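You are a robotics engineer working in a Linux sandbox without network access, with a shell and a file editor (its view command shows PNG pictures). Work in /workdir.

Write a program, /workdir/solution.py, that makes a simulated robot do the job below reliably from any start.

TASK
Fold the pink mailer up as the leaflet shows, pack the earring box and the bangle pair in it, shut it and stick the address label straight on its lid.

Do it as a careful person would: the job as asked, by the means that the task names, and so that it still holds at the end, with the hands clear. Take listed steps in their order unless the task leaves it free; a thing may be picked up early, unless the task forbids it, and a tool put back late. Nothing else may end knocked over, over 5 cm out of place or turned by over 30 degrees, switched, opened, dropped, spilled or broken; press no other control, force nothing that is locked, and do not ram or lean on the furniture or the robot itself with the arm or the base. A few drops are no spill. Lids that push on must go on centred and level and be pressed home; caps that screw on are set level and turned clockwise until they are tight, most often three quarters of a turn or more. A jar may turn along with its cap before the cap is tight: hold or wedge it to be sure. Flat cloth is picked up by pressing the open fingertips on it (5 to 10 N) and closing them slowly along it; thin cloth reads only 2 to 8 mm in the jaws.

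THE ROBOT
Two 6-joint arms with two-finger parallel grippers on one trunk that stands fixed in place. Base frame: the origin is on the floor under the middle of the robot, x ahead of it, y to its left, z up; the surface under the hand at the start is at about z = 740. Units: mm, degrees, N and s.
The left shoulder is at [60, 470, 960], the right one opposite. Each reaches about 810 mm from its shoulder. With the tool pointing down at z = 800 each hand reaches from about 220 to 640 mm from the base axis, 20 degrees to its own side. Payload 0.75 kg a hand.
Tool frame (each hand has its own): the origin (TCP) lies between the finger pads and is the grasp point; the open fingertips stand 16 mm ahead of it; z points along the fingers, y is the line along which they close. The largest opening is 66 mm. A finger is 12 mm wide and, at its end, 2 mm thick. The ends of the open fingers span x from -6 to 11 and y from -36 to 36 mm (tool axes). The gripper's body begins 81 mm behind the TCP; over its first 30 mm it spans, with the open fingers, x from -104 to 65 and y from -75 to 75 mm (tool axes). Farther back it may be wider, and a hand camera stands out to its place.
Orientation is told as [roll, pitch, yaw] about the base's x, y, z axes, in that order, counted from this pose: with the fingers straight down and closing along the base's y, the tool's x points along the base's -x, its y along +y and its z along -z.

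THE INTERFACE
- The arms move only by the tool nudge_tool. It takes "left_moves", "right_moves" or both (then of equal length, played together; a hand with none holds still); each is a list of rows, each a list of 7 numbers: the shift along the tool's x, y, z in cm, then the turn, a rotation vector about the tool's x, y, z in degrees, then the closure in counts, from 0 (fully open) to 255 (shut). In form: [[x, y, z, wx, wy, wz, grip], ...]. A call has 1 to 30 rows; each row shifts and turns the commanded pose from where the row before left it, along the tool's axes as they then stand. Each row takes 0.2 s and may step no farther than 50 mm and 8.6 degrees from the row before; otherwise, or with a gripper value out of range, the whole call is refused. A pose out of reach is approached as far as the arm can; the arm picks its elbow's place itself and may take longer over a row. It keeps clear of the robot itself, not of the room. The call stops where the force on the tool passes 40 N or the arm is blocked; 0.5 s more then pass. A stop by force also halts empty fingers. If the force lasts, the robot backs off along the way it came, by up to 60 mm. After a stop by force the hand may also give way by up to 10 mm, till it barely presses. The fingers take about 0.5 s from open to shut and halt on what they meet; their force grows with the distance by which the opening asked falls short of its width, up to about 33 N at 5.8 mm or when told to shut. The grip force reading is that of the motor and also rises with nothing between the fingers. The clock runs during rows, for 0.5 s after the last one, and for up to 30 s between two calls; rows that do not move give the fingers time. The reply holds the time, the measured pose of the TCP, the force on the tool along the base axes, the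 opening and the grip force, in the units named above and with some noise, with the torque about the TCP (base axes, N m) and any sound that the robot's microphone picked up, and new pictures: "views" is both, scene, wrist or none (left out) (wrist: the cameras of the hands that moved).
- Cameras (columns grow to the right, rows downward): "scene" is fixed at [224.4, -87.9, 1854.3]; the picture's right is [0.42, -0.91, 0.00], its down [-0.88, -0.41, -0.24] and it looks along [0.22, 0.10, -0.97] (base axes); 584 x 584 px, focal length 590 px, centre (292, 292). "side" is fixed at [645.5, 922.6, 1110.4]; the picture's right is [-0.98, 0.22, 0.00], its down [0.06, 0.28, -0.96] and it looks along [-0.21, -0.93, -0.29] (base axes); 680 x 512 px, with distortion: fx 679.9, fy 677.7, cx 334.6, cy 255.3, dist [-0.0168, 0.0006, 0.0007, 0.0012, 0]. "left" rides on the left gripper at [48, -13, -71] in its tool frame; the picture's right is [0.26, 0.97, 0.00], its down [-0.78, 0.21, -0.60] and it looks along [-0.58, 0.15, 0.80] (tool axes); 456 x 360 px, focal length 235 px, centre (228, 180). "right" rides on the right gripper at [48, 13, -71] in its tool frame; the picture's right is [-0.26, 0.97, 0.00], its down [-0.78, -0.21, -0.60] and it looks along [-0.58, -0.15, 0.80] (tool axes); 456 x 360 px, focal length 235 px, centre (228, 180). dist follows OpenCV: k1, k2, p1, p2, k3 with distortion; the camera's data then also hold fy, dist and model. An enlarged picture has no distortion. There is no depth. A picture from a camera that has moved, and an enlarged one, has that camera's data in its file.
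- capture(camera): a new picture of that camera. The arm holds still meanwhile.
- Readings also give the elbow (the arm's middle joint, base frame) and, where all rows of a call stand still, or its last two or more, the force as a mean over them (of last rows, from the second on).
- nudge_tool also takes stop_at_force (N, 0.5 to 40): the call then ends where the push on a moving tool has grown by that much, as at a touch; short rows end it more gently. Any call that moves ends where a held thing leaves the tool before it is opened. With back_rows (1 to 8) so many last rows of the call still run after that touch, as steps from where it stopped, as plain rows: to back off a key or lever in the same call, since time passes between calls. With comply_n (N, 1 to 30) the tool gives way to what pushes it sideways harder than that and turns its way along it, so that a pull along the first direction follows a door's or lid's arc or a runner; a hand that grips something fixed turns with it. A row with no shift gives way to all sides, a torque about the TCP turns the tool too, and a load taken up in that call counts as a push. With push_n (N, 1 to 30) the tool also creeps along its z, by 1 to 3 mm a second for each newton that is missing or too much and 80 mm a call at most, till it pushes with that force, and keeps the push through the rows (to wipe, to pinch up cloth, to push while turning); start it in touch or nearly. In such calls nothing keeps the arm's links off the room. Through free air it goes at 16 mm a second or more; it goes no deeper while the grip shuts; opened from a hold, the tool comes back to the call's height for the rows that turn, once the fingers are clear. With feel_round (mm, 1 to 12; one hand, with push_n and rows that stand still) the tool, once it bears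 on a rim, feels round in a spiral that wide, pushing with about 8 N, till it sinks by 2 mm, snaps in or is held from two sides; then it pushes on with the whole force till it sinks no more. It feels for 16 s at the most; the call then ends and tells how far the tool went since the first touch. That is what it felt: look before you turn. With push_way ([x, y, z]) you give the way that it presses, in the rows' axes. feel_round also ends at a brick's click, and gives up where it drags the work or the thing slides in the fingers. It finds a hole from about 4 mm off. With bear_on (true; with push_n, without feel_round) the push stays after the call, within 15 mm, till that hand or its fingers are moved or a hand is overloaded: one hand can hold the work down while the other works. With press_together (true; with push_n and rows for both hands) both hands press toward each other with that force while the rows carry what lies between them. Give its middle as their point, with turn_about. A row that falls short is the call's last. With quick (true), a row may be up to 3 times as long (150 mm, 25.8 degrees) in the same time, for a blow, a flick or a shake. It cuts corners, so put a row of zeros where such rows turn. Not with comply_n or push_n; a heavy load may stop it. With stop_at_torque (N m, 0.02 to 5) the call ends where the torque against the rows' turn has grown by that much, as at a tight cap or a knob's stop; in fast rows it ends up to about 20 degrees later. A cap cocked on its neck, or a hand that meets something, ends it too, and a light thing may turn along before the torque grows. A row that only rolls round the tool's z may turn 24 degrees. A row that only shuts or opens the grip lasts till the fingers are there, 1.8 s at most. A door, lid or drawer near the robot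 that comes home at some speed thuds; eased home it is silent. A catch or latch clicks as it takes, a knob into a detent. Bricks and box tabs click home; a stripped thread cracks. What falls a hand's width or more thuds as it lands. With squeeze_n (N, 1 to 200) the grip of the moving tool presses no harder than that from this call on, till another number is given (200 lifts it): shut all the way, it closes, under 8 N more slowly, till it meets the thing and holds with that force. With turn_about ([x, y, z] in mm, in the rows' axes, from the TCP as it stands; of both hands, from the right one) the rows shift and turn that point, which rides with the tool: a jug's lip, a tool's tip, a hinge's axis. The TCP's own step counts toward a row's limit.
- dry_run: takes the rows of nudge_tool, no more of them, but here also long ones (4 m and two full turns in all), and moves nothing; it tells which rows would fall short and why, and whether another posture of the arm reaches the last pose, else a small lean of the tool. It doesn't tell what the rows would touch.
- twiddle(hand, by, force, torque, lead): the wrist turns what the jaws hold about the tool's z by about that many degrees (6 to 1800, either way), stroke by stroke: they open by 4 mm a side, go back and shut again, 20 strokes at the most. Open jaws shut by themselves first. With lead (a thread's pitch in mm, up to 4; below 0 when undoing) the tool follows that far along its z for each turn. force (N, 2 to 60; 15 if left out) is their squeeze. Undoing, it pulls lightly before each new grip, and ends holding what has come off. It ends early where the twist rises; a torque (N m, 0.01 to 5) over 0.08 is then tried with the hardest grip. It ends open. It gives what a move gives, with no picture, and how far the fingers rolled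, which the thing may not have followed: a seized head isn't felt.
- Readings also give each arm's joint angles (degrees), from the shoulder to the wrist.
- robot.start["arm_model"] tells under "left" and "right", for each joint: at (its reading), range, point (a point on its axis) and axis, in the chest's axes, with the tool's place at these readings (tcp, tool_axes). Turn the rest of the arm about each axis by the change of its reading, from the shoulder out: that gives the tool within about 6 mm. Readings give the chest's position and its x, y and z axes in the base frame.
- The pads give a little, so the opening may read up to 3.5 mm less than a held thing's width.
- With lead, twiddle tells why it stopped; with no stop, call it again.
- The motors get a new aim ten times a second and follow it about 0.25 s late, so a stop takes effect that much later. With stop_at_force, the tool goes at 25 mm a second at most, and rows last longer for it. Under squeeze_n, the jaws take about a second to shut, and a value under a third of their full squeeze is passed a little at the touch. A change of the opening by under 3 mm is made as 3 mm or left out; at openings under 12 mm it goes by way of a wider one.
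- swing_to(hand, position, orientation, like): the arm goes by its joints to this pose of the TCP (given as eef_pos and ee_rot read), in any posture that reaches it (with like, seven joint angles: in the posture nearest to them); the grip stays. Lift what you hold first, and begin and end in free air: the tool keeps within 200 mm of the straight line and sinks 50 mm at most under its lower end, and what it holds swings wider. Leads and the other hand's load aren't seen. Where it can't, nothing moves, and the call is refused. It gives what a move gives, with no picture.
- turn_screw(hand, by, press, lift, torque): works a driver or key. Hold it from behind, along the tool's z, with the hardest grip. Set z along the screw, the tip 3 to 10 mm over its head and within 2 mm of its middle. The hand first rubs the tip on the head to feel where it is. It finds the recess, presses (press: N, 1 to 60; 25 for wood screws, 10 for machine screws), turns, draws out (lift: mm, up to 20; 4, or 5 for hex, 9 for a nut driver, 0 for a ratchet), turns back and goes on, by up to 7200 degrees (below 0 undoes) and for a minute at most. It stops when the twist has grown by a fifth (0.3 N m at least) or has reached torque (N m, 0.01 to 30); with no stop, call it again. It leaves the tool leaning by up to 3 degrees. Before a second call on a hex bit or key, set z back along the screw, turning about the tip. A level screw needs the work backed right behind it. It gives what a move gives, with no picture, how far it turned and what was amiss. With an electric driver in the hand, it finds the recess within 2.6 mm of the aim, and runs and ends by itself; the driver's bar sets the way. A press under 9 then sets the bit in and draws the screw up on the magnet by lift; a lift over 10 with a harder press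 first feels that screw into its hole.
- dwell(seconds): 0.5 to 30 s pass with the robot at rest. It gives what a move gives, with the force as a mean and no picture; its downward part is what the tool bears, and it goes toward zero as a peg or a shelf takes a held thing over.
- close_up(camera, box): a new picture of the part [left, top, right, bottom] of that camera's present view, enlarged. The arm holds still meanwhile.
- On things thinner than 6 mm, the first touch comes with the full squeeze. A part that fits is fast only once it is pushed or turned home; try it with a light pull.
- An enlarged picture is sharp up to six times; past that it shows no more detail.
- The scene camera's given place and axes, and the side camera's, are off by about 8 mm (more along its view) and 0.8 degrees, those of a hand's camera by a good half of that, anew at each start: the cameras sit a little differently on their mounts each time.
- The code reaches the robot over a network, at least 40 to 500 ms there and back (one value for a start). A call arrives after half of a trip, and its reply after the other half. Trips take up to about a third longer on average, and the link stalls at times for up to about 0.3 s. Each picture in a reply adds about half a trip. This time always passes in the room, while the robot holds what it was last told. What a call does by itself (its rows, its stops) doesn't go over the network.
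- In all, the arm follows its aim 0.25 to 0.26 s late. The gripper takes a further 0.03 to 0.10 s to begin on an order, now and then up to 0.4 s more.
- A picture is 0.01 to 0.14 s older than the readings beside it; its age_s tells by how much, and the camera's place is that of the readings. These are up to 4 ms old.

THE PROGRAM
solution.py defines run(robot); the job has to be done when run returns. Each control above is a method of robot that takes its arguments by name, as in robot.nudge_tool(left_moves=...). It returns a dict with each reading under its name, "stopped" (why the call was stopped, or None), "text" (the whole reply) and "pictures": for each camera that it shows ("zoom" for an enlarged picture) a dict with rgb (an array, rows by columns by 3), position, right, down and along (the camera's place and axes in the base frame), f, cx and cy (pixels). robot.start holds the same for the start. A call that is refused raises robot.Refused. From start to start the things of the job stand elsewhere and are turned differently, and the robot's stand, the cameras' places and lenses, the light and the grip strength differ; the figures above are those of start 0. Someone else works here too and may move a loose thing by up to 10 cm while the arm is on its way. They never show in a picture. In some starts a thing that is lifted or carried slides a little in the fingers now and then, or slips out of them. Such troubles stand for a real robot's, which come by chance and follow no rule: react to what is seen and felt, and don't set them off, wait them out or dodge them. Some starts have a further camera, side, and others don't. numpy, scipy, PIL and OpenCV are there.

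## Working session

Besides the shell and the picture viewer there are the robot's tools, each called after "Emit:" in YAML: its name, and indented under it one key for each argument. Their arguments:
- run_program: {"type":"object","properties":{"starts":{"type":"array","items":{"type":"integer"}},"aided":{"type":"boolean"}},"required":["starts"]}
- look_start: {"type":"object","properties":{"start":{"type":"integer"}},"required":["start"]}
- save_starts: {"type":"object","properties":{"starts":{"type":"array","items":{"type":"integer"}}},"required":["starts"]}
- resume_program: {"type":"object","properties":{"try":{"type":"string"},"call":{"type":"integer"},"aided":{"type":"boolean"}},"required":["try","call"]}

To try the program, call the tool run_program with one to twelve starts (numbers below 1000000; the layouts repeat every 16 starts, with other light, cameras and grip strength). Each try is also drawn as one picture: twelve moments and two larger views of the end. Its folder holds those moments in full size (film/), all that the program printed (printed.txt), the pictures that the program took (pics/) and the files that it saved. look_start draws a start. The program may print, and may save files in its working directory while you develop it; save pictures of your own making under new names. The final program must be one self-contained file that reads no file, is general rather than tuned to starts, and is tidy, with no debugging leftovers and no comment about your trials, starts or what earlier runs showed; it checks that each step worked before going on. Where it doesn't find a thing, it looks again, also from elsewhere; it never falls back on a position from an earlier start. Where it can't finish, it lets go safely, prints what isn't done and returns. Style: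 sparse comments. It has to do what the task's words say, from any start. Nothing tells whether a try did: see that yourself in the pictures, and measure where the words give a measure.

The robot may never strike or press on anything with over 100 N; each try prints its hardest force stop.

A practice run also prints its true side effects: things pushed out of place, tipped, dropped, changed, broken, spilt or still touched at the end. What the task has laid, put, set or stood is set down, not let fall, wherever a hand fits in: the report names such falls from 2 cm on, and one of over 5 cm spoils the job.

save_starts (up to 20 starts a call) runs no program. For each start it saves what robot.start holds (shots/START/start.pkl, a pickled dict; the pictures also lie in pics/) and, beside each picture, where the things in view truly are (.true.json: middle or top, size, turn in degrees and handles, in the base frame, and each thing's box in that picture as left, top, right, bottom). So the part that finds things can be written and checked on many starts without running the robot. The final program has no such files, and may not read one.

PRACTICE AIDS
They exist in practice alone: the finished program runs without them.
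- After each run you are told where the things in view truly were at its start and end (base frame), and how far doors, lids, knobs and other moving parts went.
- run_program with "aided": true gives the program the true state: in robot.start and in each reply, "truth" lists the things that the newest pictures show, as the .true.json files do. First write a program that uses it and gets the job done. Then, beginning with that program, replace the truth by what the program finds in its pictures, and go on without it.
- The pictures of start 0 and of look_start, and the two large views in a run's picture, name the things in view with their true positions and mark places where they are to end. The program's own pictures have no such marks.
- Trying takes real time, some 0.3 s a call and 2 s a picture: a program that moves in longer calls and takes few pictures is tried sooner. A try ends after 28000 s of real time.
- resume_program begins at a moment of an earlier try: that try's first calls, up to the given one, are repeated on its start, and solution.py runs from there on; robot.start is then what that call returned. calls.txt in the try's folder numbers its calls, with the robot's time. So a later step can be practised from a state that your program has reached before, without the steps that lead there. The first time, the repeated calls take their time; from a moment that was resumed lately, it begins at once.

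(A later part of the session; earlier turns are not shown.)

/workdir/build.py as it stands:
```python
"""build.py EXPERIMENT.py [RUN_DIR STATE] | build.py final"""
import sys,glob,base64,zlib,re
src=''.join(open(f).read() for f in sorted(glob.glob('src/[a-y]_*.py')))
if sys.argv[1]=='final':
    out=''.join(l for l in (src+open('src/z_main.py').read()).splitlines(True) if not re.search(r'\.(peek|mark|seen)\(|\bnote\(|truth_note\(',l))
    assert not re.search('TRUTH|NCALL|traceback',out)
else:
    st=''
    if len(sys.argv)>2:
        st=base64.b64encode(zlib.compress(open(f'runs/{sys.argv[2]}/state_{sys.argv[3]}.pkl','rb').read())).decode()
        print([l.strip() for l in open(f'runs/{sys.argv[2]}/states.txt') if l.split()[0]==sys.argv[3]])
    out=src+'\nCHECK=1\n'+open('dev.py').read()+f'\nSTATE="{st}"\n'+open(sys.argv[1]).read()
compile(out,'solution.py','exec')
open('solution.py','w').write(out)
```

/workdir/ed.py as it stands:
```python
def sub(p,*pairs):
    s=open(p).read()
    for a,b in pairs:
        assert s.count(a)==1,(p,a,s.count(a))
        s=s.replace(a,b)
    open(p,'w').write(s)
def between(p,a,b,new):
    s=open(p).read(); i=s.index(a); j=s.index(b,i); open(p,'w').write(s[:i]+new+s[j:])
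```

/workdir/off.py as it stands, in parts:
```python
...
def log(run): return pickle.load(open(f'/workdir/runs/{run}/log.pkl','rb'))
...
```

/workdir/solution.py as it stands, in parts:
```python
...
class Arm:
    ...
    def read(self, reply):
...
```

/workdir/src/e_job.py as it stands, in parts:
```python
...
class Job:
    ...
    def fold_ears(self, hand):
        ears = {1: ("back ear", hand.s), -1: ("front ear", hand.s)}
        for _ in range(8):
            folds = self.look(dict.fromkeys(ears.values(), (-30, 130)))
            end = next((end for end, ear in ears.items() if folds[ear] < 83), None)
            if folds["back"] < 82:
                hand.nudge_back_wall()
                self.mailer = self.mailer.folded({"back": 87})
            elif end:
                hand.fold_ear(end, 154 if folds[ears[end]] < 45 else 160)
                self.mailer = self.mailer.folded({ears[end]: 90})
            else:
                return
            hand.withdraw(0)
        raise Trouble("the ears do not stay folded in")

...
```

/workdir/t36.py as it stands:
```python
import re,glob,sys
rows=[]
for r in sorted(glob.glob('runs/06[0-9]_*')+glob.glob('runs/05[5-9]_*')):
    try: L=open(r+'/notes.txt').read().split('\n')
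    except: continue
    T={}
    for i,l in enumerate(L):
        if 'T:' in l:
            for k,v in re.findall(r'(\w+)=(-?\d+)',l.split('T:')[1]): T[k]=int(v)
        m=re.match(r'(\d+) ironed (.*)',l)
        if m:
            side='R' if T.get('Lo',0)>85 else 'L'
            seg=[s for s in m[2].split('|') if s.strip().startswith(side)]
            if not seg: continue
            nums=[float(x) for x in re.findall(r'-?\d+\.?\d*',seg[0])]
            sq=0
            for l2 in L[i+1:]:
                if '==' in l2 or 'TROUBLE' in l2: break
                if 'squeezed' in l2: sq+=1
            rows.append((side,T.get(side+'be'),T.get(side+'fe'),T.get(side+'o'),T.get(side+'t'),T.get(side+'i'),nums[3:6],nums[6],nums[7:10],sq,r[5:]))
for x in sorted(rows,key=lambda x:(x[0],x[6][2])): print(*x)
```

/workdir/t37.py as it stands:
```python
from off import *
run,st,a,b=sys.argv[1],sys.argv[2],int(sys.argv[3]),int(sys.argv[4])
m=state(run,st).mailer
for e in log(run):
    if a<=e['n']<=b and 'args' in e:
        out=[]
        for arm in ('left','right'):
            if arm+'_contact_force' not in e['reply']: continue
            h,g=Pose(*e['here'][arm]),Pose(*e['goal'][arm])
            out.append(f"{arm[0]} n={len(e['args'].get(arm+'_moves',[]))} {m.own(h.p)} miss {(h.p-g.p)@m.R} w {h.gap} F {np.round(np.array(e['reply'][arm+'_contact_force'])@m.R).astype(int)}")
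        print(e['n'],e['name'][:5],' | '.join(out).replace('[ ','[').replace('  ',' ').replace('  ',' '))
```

Emit:
run_program:
  starts: [200,207,210,219,209,213]
  aided: true

```text
start 200: the program ran to its end; ended at 642 s after 280 calls; force stops 0; side effects: none; picture: runs/068_start200/film.png
truly, at the start (base frame, mm): pink mailer middle [308.0, -62.0, 741.0], turned -73.0 degrees; earring box middle [494.0, 299.0, 760.0], turned -101.0 degrees; pink mailer inside top [312.0, -61.0, 743.0], turned -73.0 degrees; bangle pair middle [394.0, 329.0, 761.0], turned -107.0 degrees; address label middle [365.0, -367.0, 815.0], turned -56.0 degrees; pink mailer left lid wing middle [438.0, 77.0, 741.0], turned to 0.0 degrees (shut 90.0, open 0.0); pink mailer left back ear middle [357.0, 60.0, 741.0], turned to 0.0 degrees (shut 90.0, open 0.0); pink mailer left inner wall middle [255.0, 114.0, 741.0], turned to -0.0 degrees (shut 90.0, open 0.0); order board middle [442.0, 314.0, 745.0], turned -107.0 degrees; pink mailer left wall top middle [265.0, 82.0, 741.0], turned to -0.0 degrees (shut 90.0, open 0.0); pink mailer left outer wall middle [275.0, 48.0, 741.0], turned to -0.0 degrees (shut 90.0, open 0.0); pink mailer lid middle [466.0, -14.0, 741.0], turned to -0.0 degrees (shut 90.0, open 0.0); pink mailer right outer wall middle [341.0, -172.0, 741.0], turned to -0.0 degrees (shut 90.0, open 0.0); pink mailer back wall middle [388.0, -38.0, 741.0], turned to -0.0 degrees (shut 90.0, open 0.0); pink mailer right front ear middle [259.0, -183.0, 741.0], turned to -0.0 degrees (shut 90.0, open 0.0); pink mailer right wall top middle [351.0, -205.0, 741.0], turned to -0.0 degrees (shut 90.0, open 0.0)
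truly, at the end (base frame, mm): pink mailer middle [365.0, 68.0, 741.0], turned -89.0 degrees; earring box middle [494.0, 299.0, 760.0], turned -101.0 degrees; pink mailer inside top [369.0, 68.0, 743.0], turned -89.0 degrees; bangle pair middle [394.0, 329.0, 761.0], turned -107.0 degrees; address label middle [365.0, -367.0, 815.0], turned -56.0 degrees; label feeder middle [404.0, -340.0, 777.0], turned -56.0 degrees; order board middle [442.0, 314.0, 745.0], turned -107.0 degrees; pink mailer left lid wing middle [415.0, 164.0, 854.0], turned to 1.1 degrees (shut 90.0, open 0.0); pink mailer left wall top middle [364.0, 148.0, 805.0], turned to 80.7 degrees (shut 90.0, open 0.0); pink mailer left back ear middle [393.0, 148.0, 772.0], turned to 89.5 degrees (shut 90.0, open 0.0); pink mailer tuck flap middle [417.0, 69.0, 932.0], turned to -0.0 degrees (shut 90.0, open 0.0); pink mailer left outer wall middle [364.0, 151.0, 773.0], turned to 89.6 degrees (shut 90.0, open 0.0); pink mailer left inner wall middle [364.0, 144.0, 775.0], turned to 98.6 degrees (shut 90.0, open 0.0); pink mailer left front ear middle [335.0, 147.0, 772.0], turned to 89.5 degrees (shut 90.0, open 0.0); pink mailer lid middle [417.0, 69.0, 854.0], turned to 0.6 degrees (shut 90.0, open 0.0); pink mailer right lid wing middle [418.0, -27.0, 854.0], turned to 1.4 degrees (shut 90.0, open 0.0)
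truly, parts that move: pink mailer left lid wing turns from 90 (shut) to 0 (open) degrees: 0 at the start, 0 to 3.7 on the way, 1.1 at the end; pink mailer left back ear turns from 90 (shut) to 0 (open) degrees: 0 at the start, -38.2 to 160.4 on the way, 89.5 at the end; pink mailer left inner wall turns from 90 (shut) to 0 (open) degrees: -0 at the start, -0 to 108.6 on the way, 98.6 at the end; pink mailer left wall top turns from 90 (shut) to 0 (open) degrees: -0 at the start, -0.6 to 97.8 on the way, 80.7 at the end; pink mailer left outer wall turns from 90 (shut) to 0 (open) degrees: -0 at the start, -0.1 to 89.9 on the way, 89.6 at the end; pink mailer lid turns from 90 (shut) to 0 (open) degrees: -0 at the start, -0 to 1.8 on the way, 0.6 at the end; pink mailer right outer wall turns from 90 (shut) to 0 (open) degrees: -0 at the start, -6.2 to 90.5 on the way, 89.6 at the end; pink mailer back wall turns from 90 (shut) to 0 (open) degrees: -0 at the start, -0 to 145.8 on the way, 89.6 at the end

start 207: the program ran to its end; ended at 679 s after 301 calls; force stops 0; side effects: none; picture: runs/068_start207/film.png
truly, at the start (base frame, mm): pink mailer middle [382.0, -136.0, 741.0], turned -109.0 degrees; earring box middle [479.0, 177.0, 760.0], turned -115.0 degrees; pink mailer inside top [386.0, -137.0, 743.0], turned -109.0 degrees; bangle pair middle [388.0, 230.0, 761.0], turned -121.0 degrees; address label middle [429.0, -462.0, 815.0], turned -115.0 degrees; pink mailer right wall top middle [334.0, -278.0, 741.0], turned to -0.0 degrees (shut 90.0, open 0.0); pink mailer right outer wall middle [345.0, -245.0, 741.0], turned to -0.0 degrees (shut 90.0, open 0.0); pink mailer right inner wall middle [323.0, -310.0, 741.0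], turned to -0.0 degrees (shut 90.0, open 0.0); pink mailer right front ear middle [272.0, -207.0, 741.0], turned to -0.0 degrees (shut 90.0, open 0.0); pink mailer right back ear middle [427.0, -259.0, 741.0], turned to 0.0 degrees (shut 90.0, open 0.0); pink mailer left front ear middle [338.0, -12.0, 741.0], turned to -0.0 degrees (shut 90.0, open 0.0); pink mailer left inner wall middle [441.0, 39.0, 741.0], turned to -0.0 degrees (shut 90.0, open 0.0); order board middle [431.0, 205.0, 745.0], turned -121.0 degrees; pink mailer left wall top middle [430.0, 6.0, 741.0], turned to -0.0 degrees (shut 90.0, open 0.0); pink mailer left outer wall middle [419.0, -27.0, 741.0], turned to -0.0 degrees (shut 90.0, open 0.0); pink mailer front wall middle [304.0, -109.0, 741.0], turned to 0.0 degrees (shut 90.0, open 0.0)
truly, at the end (base frame, mm): pink mailer middle [372.0, -5.0, 741.0], turned -89.0 degrees; earring box middle [479.0, 177.0, 760.0], turned -115.0 degrees; pink mailer inside top [376.0, -5.0, 743.0], turned -89.0 degrees; bangle pair middle [388.0, 230.0, 761.0], turned -121.0 degrees; address label middle [429.0, -462.0, 815.0], turned -115.0 degrees; label feeder middle [473.0, -482.0, 777.0], turned -115.0 degrees; pink mailer left lid wing middle [422.0, 91.0, 854.0], turned to 1.1 degrees (shut 90.0, open 0.0); order board middle [431.0, 205.0, 745.0], turned -121.0 degrees; pink mailer left wall top middle [371.0, 75.0, 805.0], turned to 83.5 degrees (shut 90.0, open 0.0); pink mailer left back ear middle [400.0, 76.0, 772.0], turned to 89.4 degrees (shut 90.0, open 0.0); pink mailer left outer wall middle [371.0, 79.0, 773.0], turned to 89.6 degrees (shut 90.0, open 0.0); pink mailer tuck flap middle [423.0, -4.0, 932.0], turned to 0.0 degrees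 (shut 90.0, open 0.0); pink mailer left inner wall middle [371.0, 72.0, 775.0], turned to 95.8 degrees (shut 90.0, open 0.0); pink mailer right lid wing middle [424.0, -99.0, 854.0], turned to -0.3 degrees (shut 90.0, open 0.0); pink mailer left front ear middle [342.0, 75.0, 772.0], turned to 89.4 degrees (shut 90.0, open 0.0); pink mailer lid middle [423.0, -4.0, 854.0], turned to 0.7 degrees (shut 90.0, open 0.0)
truly, parts that move: pink mailer right wall top turns from 90 (shut) to 0 (open) degrees: -0 at the start, -0.6 to 99.7 on the way, 84.2 at the end; pink mailer right outer wall turns from 90 (shut) to 0 (open) degrees: -0 at the start, -8.5 to 90.4 on the way, 89.6 at the end; pink mailer right inner wall turns from 90 (shut) to 0 (open) degrees: -0 at the start, -0 to 109.4 on the way, 95.1 at the end; pink mailer right front ear turns from 90 (shut) to 0 (open) degrees: -0 at the start, -32.3 to 160.3 on the way, 89.4 at the end; pink mailer right back ear turns from 90 (shut) to 0 (open) degrees: 0 at the start, -24.8 to 157.4 on the way, 89.5 at the end; pink mailer left front ear turns from 90 (shut) to 0 (open) degrees: -0 at the start, -44.1 to 156.9 on the way, 89.4 at the end; pink mailer left inner wall turns from 90 (shut) to 0 (open) degrees: -0 at the start, -0 to 100.8 on the way, 95.8 at the end; pink mailer left wall top turns from 90 (shut) to 0 (open) degrees: -0 at the start, -0.3 to 97.7 on the way, 83.5 at the end

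start 210: the program ran to its end; ended at 758 s after 286 calls; force stops 0; side effects: none; picture: runs/068_start210/film.png
truly, at the start (base frame, mm): pink mailer middle [357.0, 43.0, 741.0], turned -62.0 degrees; earring box middle [422.0, 333.0, 760.0], turned 138.0 degrees; pink mailer inside top [361.0, 45.0, 743.0], turned -62.0 degrees; bangle pair middle [500.0, 403.0, 761.0], turned 132.0 degrees; address label middle [389.0, -361.0, 815.0], turned -53.0 degrees; pink mailer right front ear middle [334.0, -86.0, 741.0], turned to -0.0 degrees (shut 90.0, open 0.0); pink mailer right outer wall middle [412.0, -58.0, 741.0], turned to -0.0 degrees (shut 90.0, open 0.0); pink mailer right wall top middle [428.0, -89.0, 741.0], turned to -0.0 degrees (shut 90.0, open 0.0); pink mailer front wall middle [285.0, 4.0, 741.0], turned to 0.0 degrees (shut 90.0, open 0.0); pink mailer right inner wall middle [444.0, -119.0, 741.0], turned to -0.0 degrees (shut 90.0, open 0.0); pink mailer right back ear middle [478.0, -9.0, 741.0], turned to 0.0 degrees (shut 90.0, open 0.0); pink mailer left back ear middle [381.0, 172.0, 741.0], turned to 0.0 degrees (shut 90.0, open 0.0); pink mailer left wall top middle [287.0, 175.0, 741.0], turned to -0.0 degrees (shut 90.0, open 0.0); pink mailer back wall middle [431.0, 82.0, 741.0], turned to -0.0 degrees (shut 90.0, open 0.0); pink mailer left inner wall middle [271.0, 205.0, 741.0], turned to -0.0 degrees (shut 90.0, open 0.0); pink mailer left outer wall middle [303.0, 145.0, 741.0], turned to -0.0 degrees (shut 90.0, open 0.0)
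truly, at the end (base frame, mm): pink mailer middle [352.0, 71.0, 741.0], turned -89.0 degrees; earring box middle [422.0, 333.0, 760.0], turned 138.0 degrees; pink mailer inside top [356.0, 71.0, 743.0], turned -89.0 degrees; bangle pair middle [500.0, 403.0, 761.0], turned 132.0 degrees; address label middle [389.0, -361.0, 815.0], turned -53.0 degrees; label feeder middle [427.0, -332.0, 777.0], turned -53.0 degrees; order board middle [463.0, 370.0, 745.0], turned 132.0 degrees; pink mailer left lid wing middle [402.0, 167.0, 854.0], turned to 1.1 degrees (shut 90.0, open 0.0); pink mailer left wall top middle [352.0, 152.0, 805.0], turned to 83.4 degrees (shut 90.0, open 0.0); pink mailer left back ear middle [381.0, 152.0, 772.0], turned to 89.5 degrees (shut 90.0, open 0.0); pink mailer left outer wall middle [352.0, 155.0, 773.0], turned to 89.6 degrees (shut 90.0, open 0.0); pink mailer tuck flap middle [403.0, 72.0, 932.0], turned to -0.0 degrees (shut 90.0, open 0.0); pink mailer left inner wall middle [352.0, 148.0, 775.0], turned to 95.9 degrees (shut 90.0, open 0.0); pink mailer left front ear middle [323.0, 151.0, 772.0], turned to 89.5 degrees (shut 90.0, open 0.0); pink mailer right lid wing middle [404.0, -23.0, 854.0], turned to 1.3 degrees (shut 90.0, open 0.0); pink mailer lid middle [404.0, 72.0, 854.0], turned to 0.9 degrees (shut 90.0, open 0.0)
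truly, parts that move: pink mailer right front ear turns from 90 (shut) to 0 (open) degrees: -0 at the start, -35.4 to 160.2 on the way, 89.5 at the end; pink mailer right outer wall turns from 90 (shut) to 0 (open) degrees: -0 at the start, -10.3 to 90.5 on the way, 89.6 at the end; pink mailer right wall top turns from 90 (shut) to 0 (open) degrees: -0 at the start, -0.5 to 99.5 on the way, 84.2 at the end; pink mailer front wall turns from 90 (shut) to 0 (open) degrees: 0 at the start, 0 to 148 on the way, 90 at the end; pink mailer right inner wall turns from 90 (shut) to 0 (open) degrees: -0 at the start, -0 to 101 on the way, 95.2 at the end; pink mailer right back ear turns from 90 (shut) to 0 (open) degrees: 0 at the start, -30 to 165 on the way, 89.5 at the end; pink mailer left back ear turns from 90 (shut) to 0 (open) degrees: 0 at the start, -38 to 157.2 on the way, 89.5 at the end; pink mailer left wall top turns from 90 (shut) to 0 (open) degrees: -0 at the start, -0.4 to 98.1 on the way, 83.4 at the end

start 219: the program ran to its end; ended at 766 s after 296 calls; force stops 0; side effects: none; picture: runs/068_start219/film.png
truly, at the start (base frame, mm): pink mailer middle [358.0, 52.0, 741.0], turned -80.0 degrees; earring box middle [325.0, 413.0, 760.0], turned 73.0 degrees; pink mailer inside top [362.0, 52.0, 743.0], turned -80.0 degrees; bangle pair middle [422.0, 371.0, 761.0], turned 67.0 degrees; address label middle [362.0, -293.0, 815.0], turned -72.0 degrees; order board middle [376.0, 391.0, 745.0], turned 67.0 degrees; pink mailer left inner wall middle [325.0, 232.0, 741.0], turned to -0.0 degrees (shut 90.0, open 0.0); pink mailer right front ear middle [296.0, -64.0, 741.0], turned to -0.0 degrees (shut 90.0, open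 0.0); pink mailer front wall middle [276.0, 37.0, 741.0], turned to 0.0 degrees (shut 90.0, open 0.0); pink mailer left wall top middle [331.0, 199.0, 741.0], turned to -0.0 degrees (shut 90.0, open 0.0); pink mailer right outer wall middle [378.0, -62.0, 741.0], turned to -0.0 degrees (shut 90.0, open 0.0); pink mailer right wall top middle [385.0, -96.0, 741.0], turned to -0.0 degrees (shut 90.0, open 0.0); pink mailer left back ear middle [420.0, 167.0, 741.0], turned to 0.0 degrees (shut 90.0, open 0.0); pink mailer right inner wall middle [391.0, -129.0, 741.0], turned to -0.0 degrees (shut 90.0, open 0.0); pink mailer left lid wing middle [502.0, 175.0, 741.0], turned to 0.0 degrees (shut 90.0, open 0.0); pink mailer left outer wall middle [337.0, 165.0, 741.0], turned to -0.0 degrees (shut 90.0, open 0.0)
truly, at the end (base frame, mm): pink mailer middle [362.0, 82.0, 741.0], turned -89.0 degrees; earring box middle [325.0, 413.0, 760.0], turned 73.0 degrees; pink mailer inside top [366.0, 82.0, 743.0], turned -89.0 degrees; bangle pair middle [422.0, 371.0, 761.0], turned 67.0 degrees; address label middle [362.0, -293.0, 815.0], turned -72.0 degrees; label feeder middle [407.0, -279.0, 777.0], turned -72.0 degrees; order board middle [376.0, 391.0, 745.0], turned 67.0 degrees; pink mailer left lid wing middle [411.0, 178.0, 854.0], turned to 1.1 degrees (shut 90.0, open 0.0); pink mailer left wall top middle [360.0, 162.0, 805.0], turned to 80.9 degrees (shut 90.0, open 0.0); pink mailer left back ear middle [389.0, 162.0, 772.0], turned to 89.5 degrees (shut 90.0, open 0.0); pink mailer tuck flap middle [413.0, 83.0, 932.0], turned to 0.0 degrees (shut 90.0, open 0.0); pink mailer left outer wall middle [360.0, 165.0, 773.0], turned to 89.6 degrees (shut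 90.0, open 0.0); pink mailer left inner wall middle [361.0, 158.0, 775.0], turned to 98.4 degrees (shut 90.0, open 0.0); pink mailer left front ear middle [331.0, 161.0, 772.0], turned to 89.5 degrees (shut 90.0, open 0.0); pink mailer lid middle [413.0, 83.0, 854.0], turned to 0.7 degrees (shut 90.0, open 0.0); pink mailer right lid wing middle [414.0, -12.0, 854.0], turned to 2.8 degrees (shut 90.0, open 0.0)
truly, parts that move: pink mailer left inner wall turns from 90 (shut) to 0 (open) degrees: -0 at the start, -0 to 109.5 on the way, 98.4 at the end; pink mailer right front ear turns from 90 (shut) to 0 (open) degrees: -0 at the start, -25.6 to 160.3 on the way, 89.5 at the end; pink mailer front wall turns from 90 (shut) to 0 (open) degrees: 0 at the start, 0 to 147.3 on the way, 89.3 at the end; pink mailer left wall top turns from 90 (shut) to 0 (open) degrees: -0 at the start, -0.3 to 99.1 on the way, 80.9 at the end; pink mailer right outer wall turns from 90 (shut) to 0 (open) degrees: -0 at the start, -3.7 to 90.5 on the way, 89.6 at the end; pink mailer right wall top turns from 90 (shut) to 0 (open) degrees: -0 at the start, -0.4 to 99.5 on the way, 81.4 at the end; pink mailer left back ear turns from 90 (shut) to 0 (open) degrees: 0 at the start, -38.5 to 158.4 on the way, 89.5 at the end; pink mailer right inner wall turns from 90 (shut) to 0 (open) degrees: -0 at the start, -0 to 100.1 on the way, 97.9 at the end

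start 209: the program ran to its end; ended at 714 s after 296 calls; force stops 1, the hardest at 40 N; side effects: none; picture: runs/068_start209/film.png
truly, at the start (base frame, mm): pink mailer middle [290.0, 32.0, 741.0], turned -78.0 degrees; earring box middle [358.0, 451.0, 760.0], turned -30.0 degrees; pink mailer inside top [294.0, 32.0, 743.0], turned -78.0 degrees; bangle pair middle [297.0, 365.0, 761.0], turned -36.0 degrees; address label middle [396.0, -325.0, 815.0], turned -67.0 degrees; order board middle [326.0, 406.0, 745.0], turned -36.0 degrees; pink mailer right outer wall middle [315.0, -81.0, 741.0], turned to -0.0 degrees (shut 90.0, open 0.0); pink mailer front wall middle [209.0, 14.0, 741.0], turned to 0.0 degrees (shut 90.0, open 0.0); pink mailer right front ear middle [232.0, -86.0, 741.0], turned to -0.0 degrees (shut 90.0, open 0.0); pink mailer back wall middle [371.0, 49.0, 741.0], turned to -0.0 degrees (shut 90.0, open 0.0); pink mailer right wall top middle [322.0, -115.0, 741.0], turned to -0.0 degrees (shut 90.0, open 0.0); pink mailer right back ear middle [392.0, -51.0, 741.0], turned to 0.0 degrees (shut 90.0, open 0.0); pink mailer right inner wall middle [330.0, -148.0, 741.0], turned to -0.0 degrees (shut 90.0, open 0.0); pink mailer left outer wall middle [265.0, 144.0, 741.0], turned to -0.0 degrees (shut 90.0, open 0.0); pink mailer left front ear middle [188.0, 114.0, 741.0], turned to -0.0 degrees (shut 90.0, open 0.0); pink mailer left lid wing middle [430.0, 160.0, 741.0], turned to 0.0 degrees (shut 90.0, open 0.0)
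truly, at the end (base frame, mm): pink mailer middle [360.0, 93.0, 741.0], turned -90.0 degrees; earring box middle [358.0, 451.0, 760.0], turned -30.0 degrees; pink mailer inside top [364.0, 93.0, 743.0], turned -90.0 degrees; bangle pair middle [297.0, 365.0, 761.0], turned -36.0 degrees; address label middle [396.0, -325.0, 815.0], turned -67.0 degrees; label feeder middle [440.0, -306.0, 777.0], turned -67.0 degrees; order board middle [326.0, 406.0, 745.0], turned -36.0 degrees; pink mailer left lid wing middle [412.0, 188.0, 854.0], turned to 0.0 degrees (shut 90.0, open 0.0); pink mailer left wall top middle [360.0, 173.0, 805.0], turned to 81.1 degrees (shut 90.0, open 0.0); pink mailer left back ear middle [389.0, 173.0, 772.0], turned to 89.5 degrees (shut 90.0, open 0.0); pink mailer left outer wall middle [360.0, 176.0, 773.0], turned to 89.6 degrees (shut 90.0, open 0.0); pink mailer tuck flap middle [412.0, 93.0, 932.0], turned to -0.5 degrees (shut 90.0, open 0.0); pink mailer left inner wall middle [360.0, 169.0, 775.0], turned to 98.2 degrees (shut 90.0, open 0.0); pink mailer left front ear middle [331.0, 173.0, 772.0], turned to 89.5 degrees (shut 90.0, open 0.0); pink mailer right lid wing middle [411.0, -2.0, 854.0], turned to 4.3 degrees (shut 90.0, open 0.0); pink mailer lid middle [412.0, 93.0, 854.0], turned to 0.5 degrees (shut 90.0, open 0.0)
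truly, parts that move: pink mailer right outer wall turns from 90 (shut) to 0 (open) degrees: -0 at the start, -4.3 to 90.1 on the way, 89.6 at the end; pink mailer front wall turns from 90 (shut) to 0 (open) degrees: 0 at the start, -0.1 to 147.6 on the way, 89.5 at the end; pink mailer right front ear turns from 90 (shut) to 0 (open) degrees: -0 at the start, -27.8 to 161.2 on the way, 89.4 at the end; pink mailer back wall turns from 90 (shut) to 0 (open) degrees: -0 at the start, -0.2 to 146.4 on the way, 89.6 at the end; pink mailer right wall top turns from 90 (shut) to 0 (open) degrees: -0 at the start, -0.6 to 99 on the way, 83.5 at the end; pink mailer right back ear turns from 90 (shut) to 0 (open) degrees: 0 at the start, -29.1 to 164.2 on the way, 89.5 at the end; pink mailer right inner wall turns from 90 (shut) to 0 (open) degrees: -0 at the start, -0.5 to 99.9 on the way, 95.8 at the end; pink mailer left outer wall turns from 90 (shut) to 0 (open) degrees: -0 at the start, -0.1 to 89.9 on the way, 89.6 at the end

start 213: the program ran to its end; ended at 790 s after 297 calls; force stops 0; side effects: none; picture: runs/068_start213/film.png
truly, at the start (base frame, mm): pink mailer middle [293.0, -3.0, 741.0], turned -112.0 degrees; earring box middle [311.0, 377.0, 760.0], turned 159.0 degrees; pink mailer inside top [297.0, -5.0, 743.0], turned -112.0 degrees; bangle pair middle [360.0, 470.0, 761.0], turned 153.0 degrees; address label middle [336.0, -276.0, 815.0], turned -105.0 degrees; pink mailer back wall middle [370.0, -35.0, 741.0], turned to -0.0 degrees (shut 90.0, open 0.0); pink mailer right back ear middle [330.0, -129.0, 741.0], turned to 0.0 degrees (shut 90.0, open 0.0); pink mailer lid middle [445.0, -66.0, 741.0],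 turned to -0.0 degrees (shut 90.0, open 0.0); pink mailer left back ear middle [407.0, 60.0, 741.0], turned to 0.0 degrees (shut 90.0, open 0.0); pink mailer right outer wall middle [249.0, -110.0, 741.0], turned to -0.0 degrees (shut 90.0, open 0.0); pink mailer right lid wing middle [409.0, -154.0, 741.0], turned to 0.0 degrees (shut 90.0, open 0.0); pink mailer left outer wall middle [337.0, 103.0, 741.0], turned to -0.0 degrees (shut 90.0, open 0.0); pink mailer front wall middle [217.0, 28.0, 741.0], turned to 0.0 degrees (shut 90.0, open 0.0); pink mailer left lid wing middle [481.0, 22.0, 741.0], turned to 0.0 degrees (shut 90.0, open 0.0); pink mailer right wall top middle [236.0, -142.0, 741.0], turned to -0.0 degrees (shut 90.0, open 0.0); pink mailer right front ear middle [179.0, -67.0, 741.0], turned to -0.0 degrees (shut 90.0, open 0.0)
truly, at the end (base frame, mm): pink mailer middle [363.0, 79.0, 741.0], turned -91.0 degrees; earring box middle [311.0, 377.0, 760.0], turned 159.0 degrees; pink mailer inside top [367.0, 78.0, 743.0], turned -91.0 degrees; bangle pair middle [360.0, 470.0, 761.0], turned 153.0 degrees; address label middle [336.0, -276.0, 815.0], turned -105.0 degrees; label feeder middle [383.0, -288.0, 777.0], turned -105.0 degrees; order board middle [337.0, 426.0, 745.0], turned 153.0 degrees; pink mailer left lid wing middle [415.0, 173.0, 854.0], turned to 0.9 degrees (shut 90.0, open 0.0); pink mailer left wall top middle [364.0, 159.0, 805.0], turned to 82.2 degrees (shut 90.0, open 0.0); pink mailer left back ear middle [393.0, 158.0, 772.0], turned to 89.5 degrees (shut 90.0, open 0.0); pink mailer left outer wall middle [364.0, 162.0, 773.0], turned to 89.6 degrees (shut 90.0, open 0.0); pink mailer right lid wing middle [413.0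, -17.0, 854.0], turned to -0.6 degrees (shut 90.0, open 0.0); pink mailer tuck flap middle [413.0, 78.0, 932.0], turned to -0.0 degrees (shut 90.0, open 0.0); pink mailer left inner wall middle [364.0, 155.0, 775.0], turned to 97.1 degrees (shut 90.0, open 0.0); pink mailer left front ear middle [335.0, 159.0, 772.0], turned to 89.5 degrees (shut 90.0, open 0.0); pink mailer right wall top middle [362.0, -2.0, 805.0], turned to 83.5 degrees (shut 90.0, open 0.0)
truly, parts that move: pink mailer back wall turns from 90 (shut) to 0 (open) degrees: -0 at the start, -0 to 146 on the way, 89.8 at the end; pink mailer right back ear turns from 90 (shut) to 0 (open) degrees: 0 at the start, -23.6 to 162.8 on the way, 89.5 at the end; pink mailer lid turns from 90 (shut) to 0 (open) degrees: -0 at the start, -0 to 1.7 on the way, 0.7 at the end; pink mailer left back ear turns from 90 (shut) to 0 (open) degrees: 0 at the start, -38 to 161.4 on the way, 89.5 at the end; pink mailer right outer wall turns from 90 (shut) to 0 (open) degrees: -0 at the start, -6.9 to 90.3 on the way, 89.6 at the end; pink mailer right lid wing turns from 90 (shut) to 0 (open) degrees: 0 at the start, -1 to 0.2 on the way, -0.6 at the end; pink mailer left outer wall turns from 90 (shut) to 0 (open) degrees: -0 at the start, -0.1 to 90.6 on the way, 89.6 at the end; pink mailer front wall turns from 90 (shut) to 0 (open) degrees: 0 at the start, 0 to 147.4 on the way, 89.6 at the end
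```

```bash
cd /workdir; python3 t36.py | grep 068_; grep -B4 "SOUND.*passed its limit" runs/068_start209/notes.txt | cut -c1-170; for r in runs/068_*; do grep -E "INJECT|TROUBLE|Trouble:" $r/notes.txt | grep -v note | cut -c1-80 | tr '\n' ';'; grep -c "ear over" $r/notes.txt; done
```

```text
L 92 92 None None None [1.5, 4.6, 3.8] 32.5 [-2.0, 0.0, 3.0] 1 068_start219
L 93 91 35 3 7 [1.6, 4.3, 4.1] 34.3 [-2.0, -1.0, 4.0] 1 068_start200
L 92 94 None None None [2.4, 2.9, 4.4] 34.0 [-2.0, -2.0, 4.0] 1 068_start209
L 94 95 None None None [2.5, 4.3, 4.4] 34.4 [-1.0, -2.0, 4.0] 2 068_start213
L 94 91 36 1 8 [2.0, 5.4, 4.6] 34.3 [-2.0, 0.0, 4.0] 1 068_start207
L 92 91 None None None [2.5, 5.9, 5.8] 34.0 [-1.0, 0.0, 5.0] 1 068_start210
R 91 93 None None None [-2.9, 5.2, 6.3] 34.3 [2.0, -1.0, 6.0] 3 068_start207
R 92 94 None None None [-4.2, 6.7, 7.8] 34.3 [2.0, -1.0, 5.0] 1 068_start200
R 95 94 None None None [-2.2, 8.0, 8.6] 34.2 [2.0, 0.0, 4.0] 1 068_start213
R 97 93 32 10 1 [-3.9, 4.1, 8.8] 34.9 [3.0, -1.0, 6.0] 1 068_start219
R 96 94 None None None [-3.4, 6.2, 9.0] 34.0 [1.0, -1.0, 6.0] 1 068_start210
R 95 94 None None None [-4.3, 5.6, 9.7] 34.3 [3.0, -1.0, 6.0] 1 068_start209
56 look 293 31 -77.3 s=0.86 B=-0 Rbe=1 Lbe=1 T: | [-1.8 -2.3 1. ] -1 0
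67 look 309 -17 -89.6 s=0.93 T: | [0.1 -3.2 2. ] -0 0
76 pried L [-78.9 77.6 43.7] miss [-8.5 7.5 0.1] w 66.0 F [-7 -1 2] | R [183.9 -2.5 4.9] miss [-4.2 3.4 10.1] w 0.0 F [3 -3 24] 
77 released L [-106.8 78.1 44.8] miss [0.2 0.1 1. ] w 66.0 F [3 3 -2] 
87  SOUND ['stopped in row 1 (right hand): the force on the tool passed its limit at 40 N (the readings are from after the stop); the commanded pose is now the measured o
178 INJECT after;178 TROUBLE Traceback (most recent call last):;<run_path>.Trouble: injected;4
185 INJECT after;185 TROUBLE Traceback (most recent call last):;<run_path>.Trouble: injected;4
87 TROUBLE y}, step=step, **options);<run_path>.Trouble: the arm was stopped: stopped in row 1 (right hand): the forc;4
4
4
249 INJECT after;249 TROUBLE Traceback (most recent call last):;<run_path>.Trouble: injected;4
```

```bash
cd /workdir && python3 t37.py 068_start209 s2 70 90; python3 - <<'E'
import sys
sys.path.insert(0,'/workdir')
from off import *
for run,n in (('068_start209',87),('066_start209',85)):
    for e in log(run):
        if e['n'] in (n-1,n): print(e['reply'].get('text','')[:900] if 'text' in e['reply'] else e['reply']); print(e['args'])
E
```

```text
70 nudge l n=0 [-336.8 77.2 208. ] miss [-0.8 -1.5 -0.6] w 0.0 F [0 3 0] | r n=6 [182.4 -3.4 5.1] miss [-4.8 3. 10.2] w 0.0 F [3 -1 23]
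71 nudge l n=10 [-109. 71.4 42. ] miss [0.7 0.3 -1.8] w 66.0 F [-2 -2 1] | r n=0 [182.6 -3.4 5.1] miss [-4.5 3. 10.2] w 0.0 F [1 -1 22]
72 nudge l n=3 [-103.8 72.6 14. ] miss [-1.1 1.4 -0.6] w 66.0 F [-3 -3 2] | r n=0 [182.3 -3.1 5.3] miss [-4.8 3.2 10.4] w 0.0 F [2 -2 24]
73 nudge l n=2 [-101.8 70.4 13.5] miss [0.9 -0.9 -1. ] w 66.0 F [2 2 -2] | r n=0 [182.3 -3.1 5.3] miss [-4.8 3.2 10.4] w 0.0 F [3 -2 23]
74 nudge l n=2 [-101.8 70.3 15.3] miss [1. -0.9 0.7] w 66.0 F [3 2 -2] | r n=0 [182.2 -3.2 5.3] miss [-4.9 3.2 10.4] w 0.0 F [3 -2 24]
75 nudge l n=30 [-83.8 71.4 41.4] miss [-10.8 7.4 -2.3] w 66.0 F [-6 0 1] | r n=0 [182.7 -3. 5.3] miss [-4.4 3.4 10.4] w 0.0 F [3 -2 25]
76 nudge l n=1 [-81.6 71.3 43.7] miss [-8.7 7.4 0.1] w 66.0 F [-7 -2 2] | r n=0 [182.8 -3.1 4.9] miss [-4.3 3.3 10.1] w 0.0 F [3 -2 24]
77 nudge l n=5 [-109.5 71.2 44.8] miss [0.2 0.1 1. ] w 66.0 F [3 3 -2] | r n=0 [182.8 -3.1 4.9] miss [-4.3 3.3 10.1] w 0.0 F [4 -2 25]
78 nudge l n=10 [-141.3 74.9 66.2] miss [0.7 -1. 0.8] w 29.9 F [2 2 0] | r n=0 [182.8 -3.1 4.9] miss [-4.3 3.3 10.1] w 0.0 F [3 -2 24]
79 nudge l n=8 [-270. 98.1 277.1] miss [1.2 0.3 0.5] w 29.9 F [1 2 0] | r n=0 [182.8 -3.1 4.9] miss [-4.3 3.3 10.1] w 0.0 F [4 -1 25]
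80 swing l n=0 [-269.7 95.6 276.5] miss [1.5 -2.3 -0.1] w 29.9 F [0 -2 -1] | r n=0 [182.8 -3.1 4.9] miss [-4.3 3.3 10.1] w 0.0 F [3 -1 24]
81 nudge l n=8 [-142.7 73.8 66.4] miss [-0.6 -2.1 0.9] w 29.9 F [-2 -3 0] | r n=0 [182.5 -2.8 5.1] miss [-4.6 3.6 10.2] w 0.0 F [1 -2 24]
82 nudge l n=7 [-122.8 75. 14.2] miss [-0.8 -1.3 -0.2] w 29.9 F [-2 -2 2] | r n=0 [182.5 -2.8 5.1] miss [-4.6 3.6 10.2] w 0.0 F [2 -3 25]
83 nudge l n=2 [-120.5 78. 15.9] miss [1.5 1.6 1.4] w 29.9 F [-1 -1 1] | r n=0 [182.5 -2.8 5.1] miss [-4.6 3.6 10.2] w 0.0 F [3 -2 25]
84 nudge l n=2 [-122.8 74.8 13.3] miss [-0.7 -1.6 -1.1] w 29.9 F [-2 -2 1] | r n=0 [182.4 -2.8 5.1] miss [-4.7 3.6 10.2] w 0.0 F [2 -2 25]
85 nudge l n=2 [-122. 76. 13.6] miss [0.1 -0.3 -0.9] w 29.9 F [-1 -2 1] | r n=0 [182.4 -2.8 5.1] miss [-4.7 3.6 10.2] w 0.0 F [2 -2 25]
86 nudge l n=12 [-94.8 76.7 10.4] miss [-1.5 -0.2 -1.8] w 8.3 F [-2 -2 2] | r n=0 [182.4 -2.8 5.1] miss [-4.7 3.6 10.2] w 0.0 F [3 -2 25]
87 nudge l n=3 [-92.7 77.3 11.7] miss [-0.1 0.3 0.2] w 1.8 F [0 0 1] | r n=0 [182.5 -4.7 5.2] miss [-4.6 1.7 10.3] w 9.9 F [1 -1 2]
88 swing l n=0 [-92.8 77. 11.6] miss [-0.2 0. 0.1] w 1.8 F [-1 -1 -1] | r n=0 [181.2 -3.7 5.4] miss [-5.9 2.7 10.6] w 0.0 F [-1 1 0]
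89 nudge l n=4 [-93. 76.7 11.4] miss [-0.3 -0.5 -0.3] w 19.8 F [0 1 -1] | r n=0 [181.3 -3.7 5.4] miss [-5.9 2.7 10.6] w 0.0 F [-1 0 0]
90 nudge l n=13 [-124.3 76.4 97.3] miss [-0.4 0. -1.7] w 19.8 F [0 0 -1] | r n=0 [181.9 -3.7 5.3] miss [-5.2 2.6 10.4] w 0.0 F [-1 1 0]
t: 151.2
left_eef_pos: [388.5, 83.2, 758.3]
left_ee_rot: [-42.2, -2.9, -4.0]
left_contact_force: [-2.3, 1.9, 1.8]
left_ft_torque: [-0.02, 0.02, -0.02]
left_width: 8.3
left_grip_force: 0.7
left_joint angles: [37.4, 40.6, 0.0, 103.6, -101.4, -33.5, 144.2]
left_elbow: [251.1, 324.3, 1149.0]
right_eef_pos: [308.8, -207.1, 759.0]
right_ee_rot: [-1.5, 1.2, -89.3]
right_contact_force: [-2.4, -2.9, 24.7]
right_ft_torque: [-0.04, 0.02, 0.01]
right_width: 0.0
right_grip_force: 21.9
right_joint angles: [45.5, 26.5, 0.0, 117.7, 3.2, 36.0, 132.2]
right_elbow: [190.9, -336.0, 1202.1]
left joints allow a turn about the tool's z of: [320.0, -30.0]
chest position: [-0.2, -0.0, 960.0]
chest axes: [[1.0, 0.0, 0.0003], [0.0, 1.0, -0.0001], [-0.0003, 0.0001, 1.0]]
{'views': 'none', 'left_moves': [[0.3288427851508023, -0.5708101095298057, 0.5391011139700426, 0.012117650786930195, 0.40235676986106245, 0.01382288355080014, 139], [-0.014553451847274478, -0.28685628799320595, 0.3071888769384138, -0.035157841435726665, 0.013444772932792327, 0.09121616246891746, 139], [-0.014581546112815005, -0.28549271829438044, 0.3068358255045529, -0.03953535170617749, 0.014833497949790267, 0.09918044256226169, 139], [-0.029356155752107278, -0.303541919872404, 0.30646248252205877, 0.011700326751238105, -0.025974579145113752, 0.0054388916696220865, 139], [-0.49275743678865824, -1.3148893244844413, -0.7944198711093541, 0.7448357694775024, -0.9293246433809262, 0.7754552239305231, 147], [-0.035951829776133364, -0.3270248735453837, -0.08728192481065807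, 0.002248248333275361, -0.029780306537953553, -0.001629030215863482, 155], [0.2052513225136708, 0.6033822358107139, -0.4683213787755472, -0.39659193589129366, 0.2899837062374873, -0.8012556728388008, 182], [-0.0340289361700318, -0.019490428975431115, -0.355127288771236, 0.02921488917701935, 0.008343085487471768, -0.0698079827844783, 209], [0.24636030527185465, 0.23875989696941077, 1.3015296794930833, -0.24648892235992353, 0.5034302345453987, 0.18546024697551877, 212], [-0.000981860652128577, -0.009484684115584192, 0.42631928395797997, 0.0029943452600599634, -0.01489942509744266, 0.14833564220851256, 216], [0.004780395095415313, -0.013571233308078204, 0.4262016290000166, 0.014562546481460544, 0.0013662053044739449, 0.005035733287043381, 220], [0.0046366541270647325, -0.013457961468762542, 0.4260869432150143, 0.014340548392399725, 0.000977763843242311, 0.0048914816229528625, 224]]}
t: 152.2
left_eef_pos: [388.6, 80.9, 759.4]
left_ee_rot: [-42.5, -3.2, -4.2]
left_contact_force: [0.4, -0.1, 1.2]
left_ft_torque: [-0.01, 0.03, -0.02]
left_width: 1.8
left_grip_force: 28.7
left_joint angles: [37.5, 40.6, 0.0, 103.4, -101.0, -33.5, 143.8]
left_elbow: [251.1, 324.3, 1149.0]
right_eef_pos: [307.2, -207.0, 759.2]
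right_ee_rot: [-1.8, 1.0, -89.2]
right_contact_force: [-1.0, -1.2, 2.3]
right_ft_torque: [-0.03, 0.0, -0.01]
right_width: 9.9
right_grip_force: 0.0
right_joint angles: [45.7, 26.5, 0.0, 117.7, 3.3, 36.4, 132.2]
right_elbow: [190.9, -336.0, 1202.1]
left joints allow a turn about the tool's z of: [320.0, -30.0]
chest position: [0.1, -0.1, 960.0]
chest axes: [[1.0, 0.0, 0.0], [0.0, 1.0, 0.0], [0.0, 0.0, 1.0]]
stops so far: 1, the hardest at 40 N
stopped in row 1 (right hand): the force on the tool passed its limit at 40 N (the readings are from after the stop); the com
{'views': 'none', 'left_moves': [[0.0010693190853628466, -0.0031408834391561656, 0.10023938968239059, 0.0033420630636204264, 0.00017266969113562152, 0.0011306025573916704, 255], [0.0, 0.0, 0.0, 0.0, 0.0, 0.0, 255], [0.0, 0.0, 0.0, 0.0, 0.0, 0.0, 255]]}
t: 152.2
left_eef_pos: [389.5, 83.9, 757.5]
left_ee_rot: [-42.2, -2.9, -3.4]
left_contact_force: [-1.8, 2.6, 2.1]
left_ft_torque: [0.0, 0.04, -0.04]
left_width: 8.3
left_grip_force: 0.1
left_joint angles: [37.3, 40.5, 0.0, 103.8, -100.6, -33.1, 143.9]
left_elbow: [251.1, 324.0, 1149.1]
right_eef_pos: [311.1, -206.5, 758.9]
right_ee_rot: [-1.5, 1.2, -88.6]
right_contact_force: [-2.3, -2.8, 25.1]
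right_ft_torque: [-0.06, 0.04, 0.01]
right_width: 0.0
right_grip_force: 22.1
right_joint angles: [45.3, 26.7, 0.0, 117.2, 3.3, 36.4, 131.2]
right_elbow: [192.0, -336.0, 1201.2]
left joints allow a turn about the tool's z of: [320.0, -30.0]
chest position: [-0.2, -0.0, 960.0]
chest axes: [[1.0, 0.0, 0.0003], [0.0, 1.0, -0.0001], [-0.0003, 0.0001, 1.0]]
{'views': 'none', 'left_moves': [[0.8084381765661466, 0.354129018153648, 1.185675483742618, -0.6408415596855116, 1.2690150781538811, -0.827354155306357, 139], [-0.02932175591894532, -0.3044586077383991, 0.307298837055185, 0.012721663898933673, -0.026384819748403558, 0.005448882342814501, 139], [-0.029293439260153775, -0.3043778162571135, 0.307176906629929, 0.012771872333706885, -0.02675915700562759, 0.005322745744474709, 139], [-0.029265405220195856, -0.3042996443500107, 0.3070545920827927, 0.012832205946021987, -0.027138646728527435, 0.00519463811726016, 139], [-0.4953399084082468, -1.3136977202977875, -0.7843264559259858, 0.7569926297195883, -0.9225861857590086, 0.7630470083790618, 147], [-0.03813732170242685, -0.3282331913592272, -0.08761966257821392, 0.0020661979248825625, -0.031840025437199236, -0.0016102171271670975, 155], [0.19749086548747405, 0.6050879229592473, -0.4718786381829906, -0.40984281434324704, 0.27936362574267076, -0.7953043276256118, 182], [-0.03510557314472455, -0.02207480640403463, -0.3552551750108367, 0.03280980695639761, 0.011597680686212386, -0.06951500724501647, 209], [0.2549238110619154, 0.23679149668345043, 1.2942881059163864, -0.25009072980728136, 0.5047091476975933, 0.22155002252850392, 212], [-0.00027638946476490943, -0.007755775506647146, 0.42728249438076105, 0.0006257035811750022, -0.01870183014692458, 0.11652046989713431, 216], [0.007094008677419536, -0.013164581402791881, 0.42711889565435107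, 0.015949571914081275, 0.002049590805705026, 0.004725611599205564, 220], [0.006941484955073065, -0.013022541049351938, 0.4269594074050841, 0.01569321939358042, 0.0016286924547774988, 0.00457794864401505, 224]]}
t: 153.2
left_eef_pos: [389.6, 82.0, 759.1]
left_ee_rot: [-42.5, -3.1, -3.5]
left_contact_force: [1.5, 0.2, -0.2]
left_ft_torque: [0.01, 0.06, -0.05]
left_width: 1.8
left_grip_force: 28.6
left_joint angles: [37.4, 40.5, 0.0, 103.7, -100.2, -33.2, 143.5]
left_elbow: [251.1, 324.0, 1149.1]
right_eef_pos: [310.1, -205.7, 759.3]
right_ee_rot: [-1.5, 1.0, -88.5]
right_contact_force: [-1.7, -1.7, 3.3]
right_ft_torque: [0.03, -0.04, -0.01]
right_width: 9.4
right_grip_force: 0.1
right_joint angles: [45.6, 26.7, 0.0, 117.2, 3.0, 36.5, 131.6]
right_elbow: [192.0, -336.0, 1201.2]
left joints allow a turn about the tool's z of: [320.0, -30.0]
chest position: [-0.0, -0.1, 960.0]
chest axes: [[1.0, 0.0, 0.0001], [0.0, 1.0, 0.0], [-0.0001, 0.0, 1.0]]
stops so far: 1, the hardest at 40 N
stopped in row 2 (right hand): the force on the tool passed its limit at 40 N (the readings are from after the stop);
{'views': 'none', 'left_moves': [[0.001609896683959875, -0.003033417371729929, 0.10043818585686515, 0.0036553935731378877, 0.00032106482285264147, 0.00105641774537231, 255], [0.0, 0.0, 0.0, 0.0, 0.0, 0.0, 255], [0.0, 0.0, 0.0, 0.0, 0.0, 0.0, 255]]}
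```

```bash
cd /workdir && python3 - <<'E'
from ed import *
sub('src/e_job.py',("154 if folds[ears[end]] < 45 else 160","152.5 if folds[ears[end]] < 45 else 159"))
E
cp -r src src_bak_069 && python3 build.py final && wc -l solution.py && grep -n "peek\|note(\|mark(" solution.py; python3 -c "import ast;ast.parse(open('/workdir/solution.py').read())"
```

```text
1765 solution.py
```

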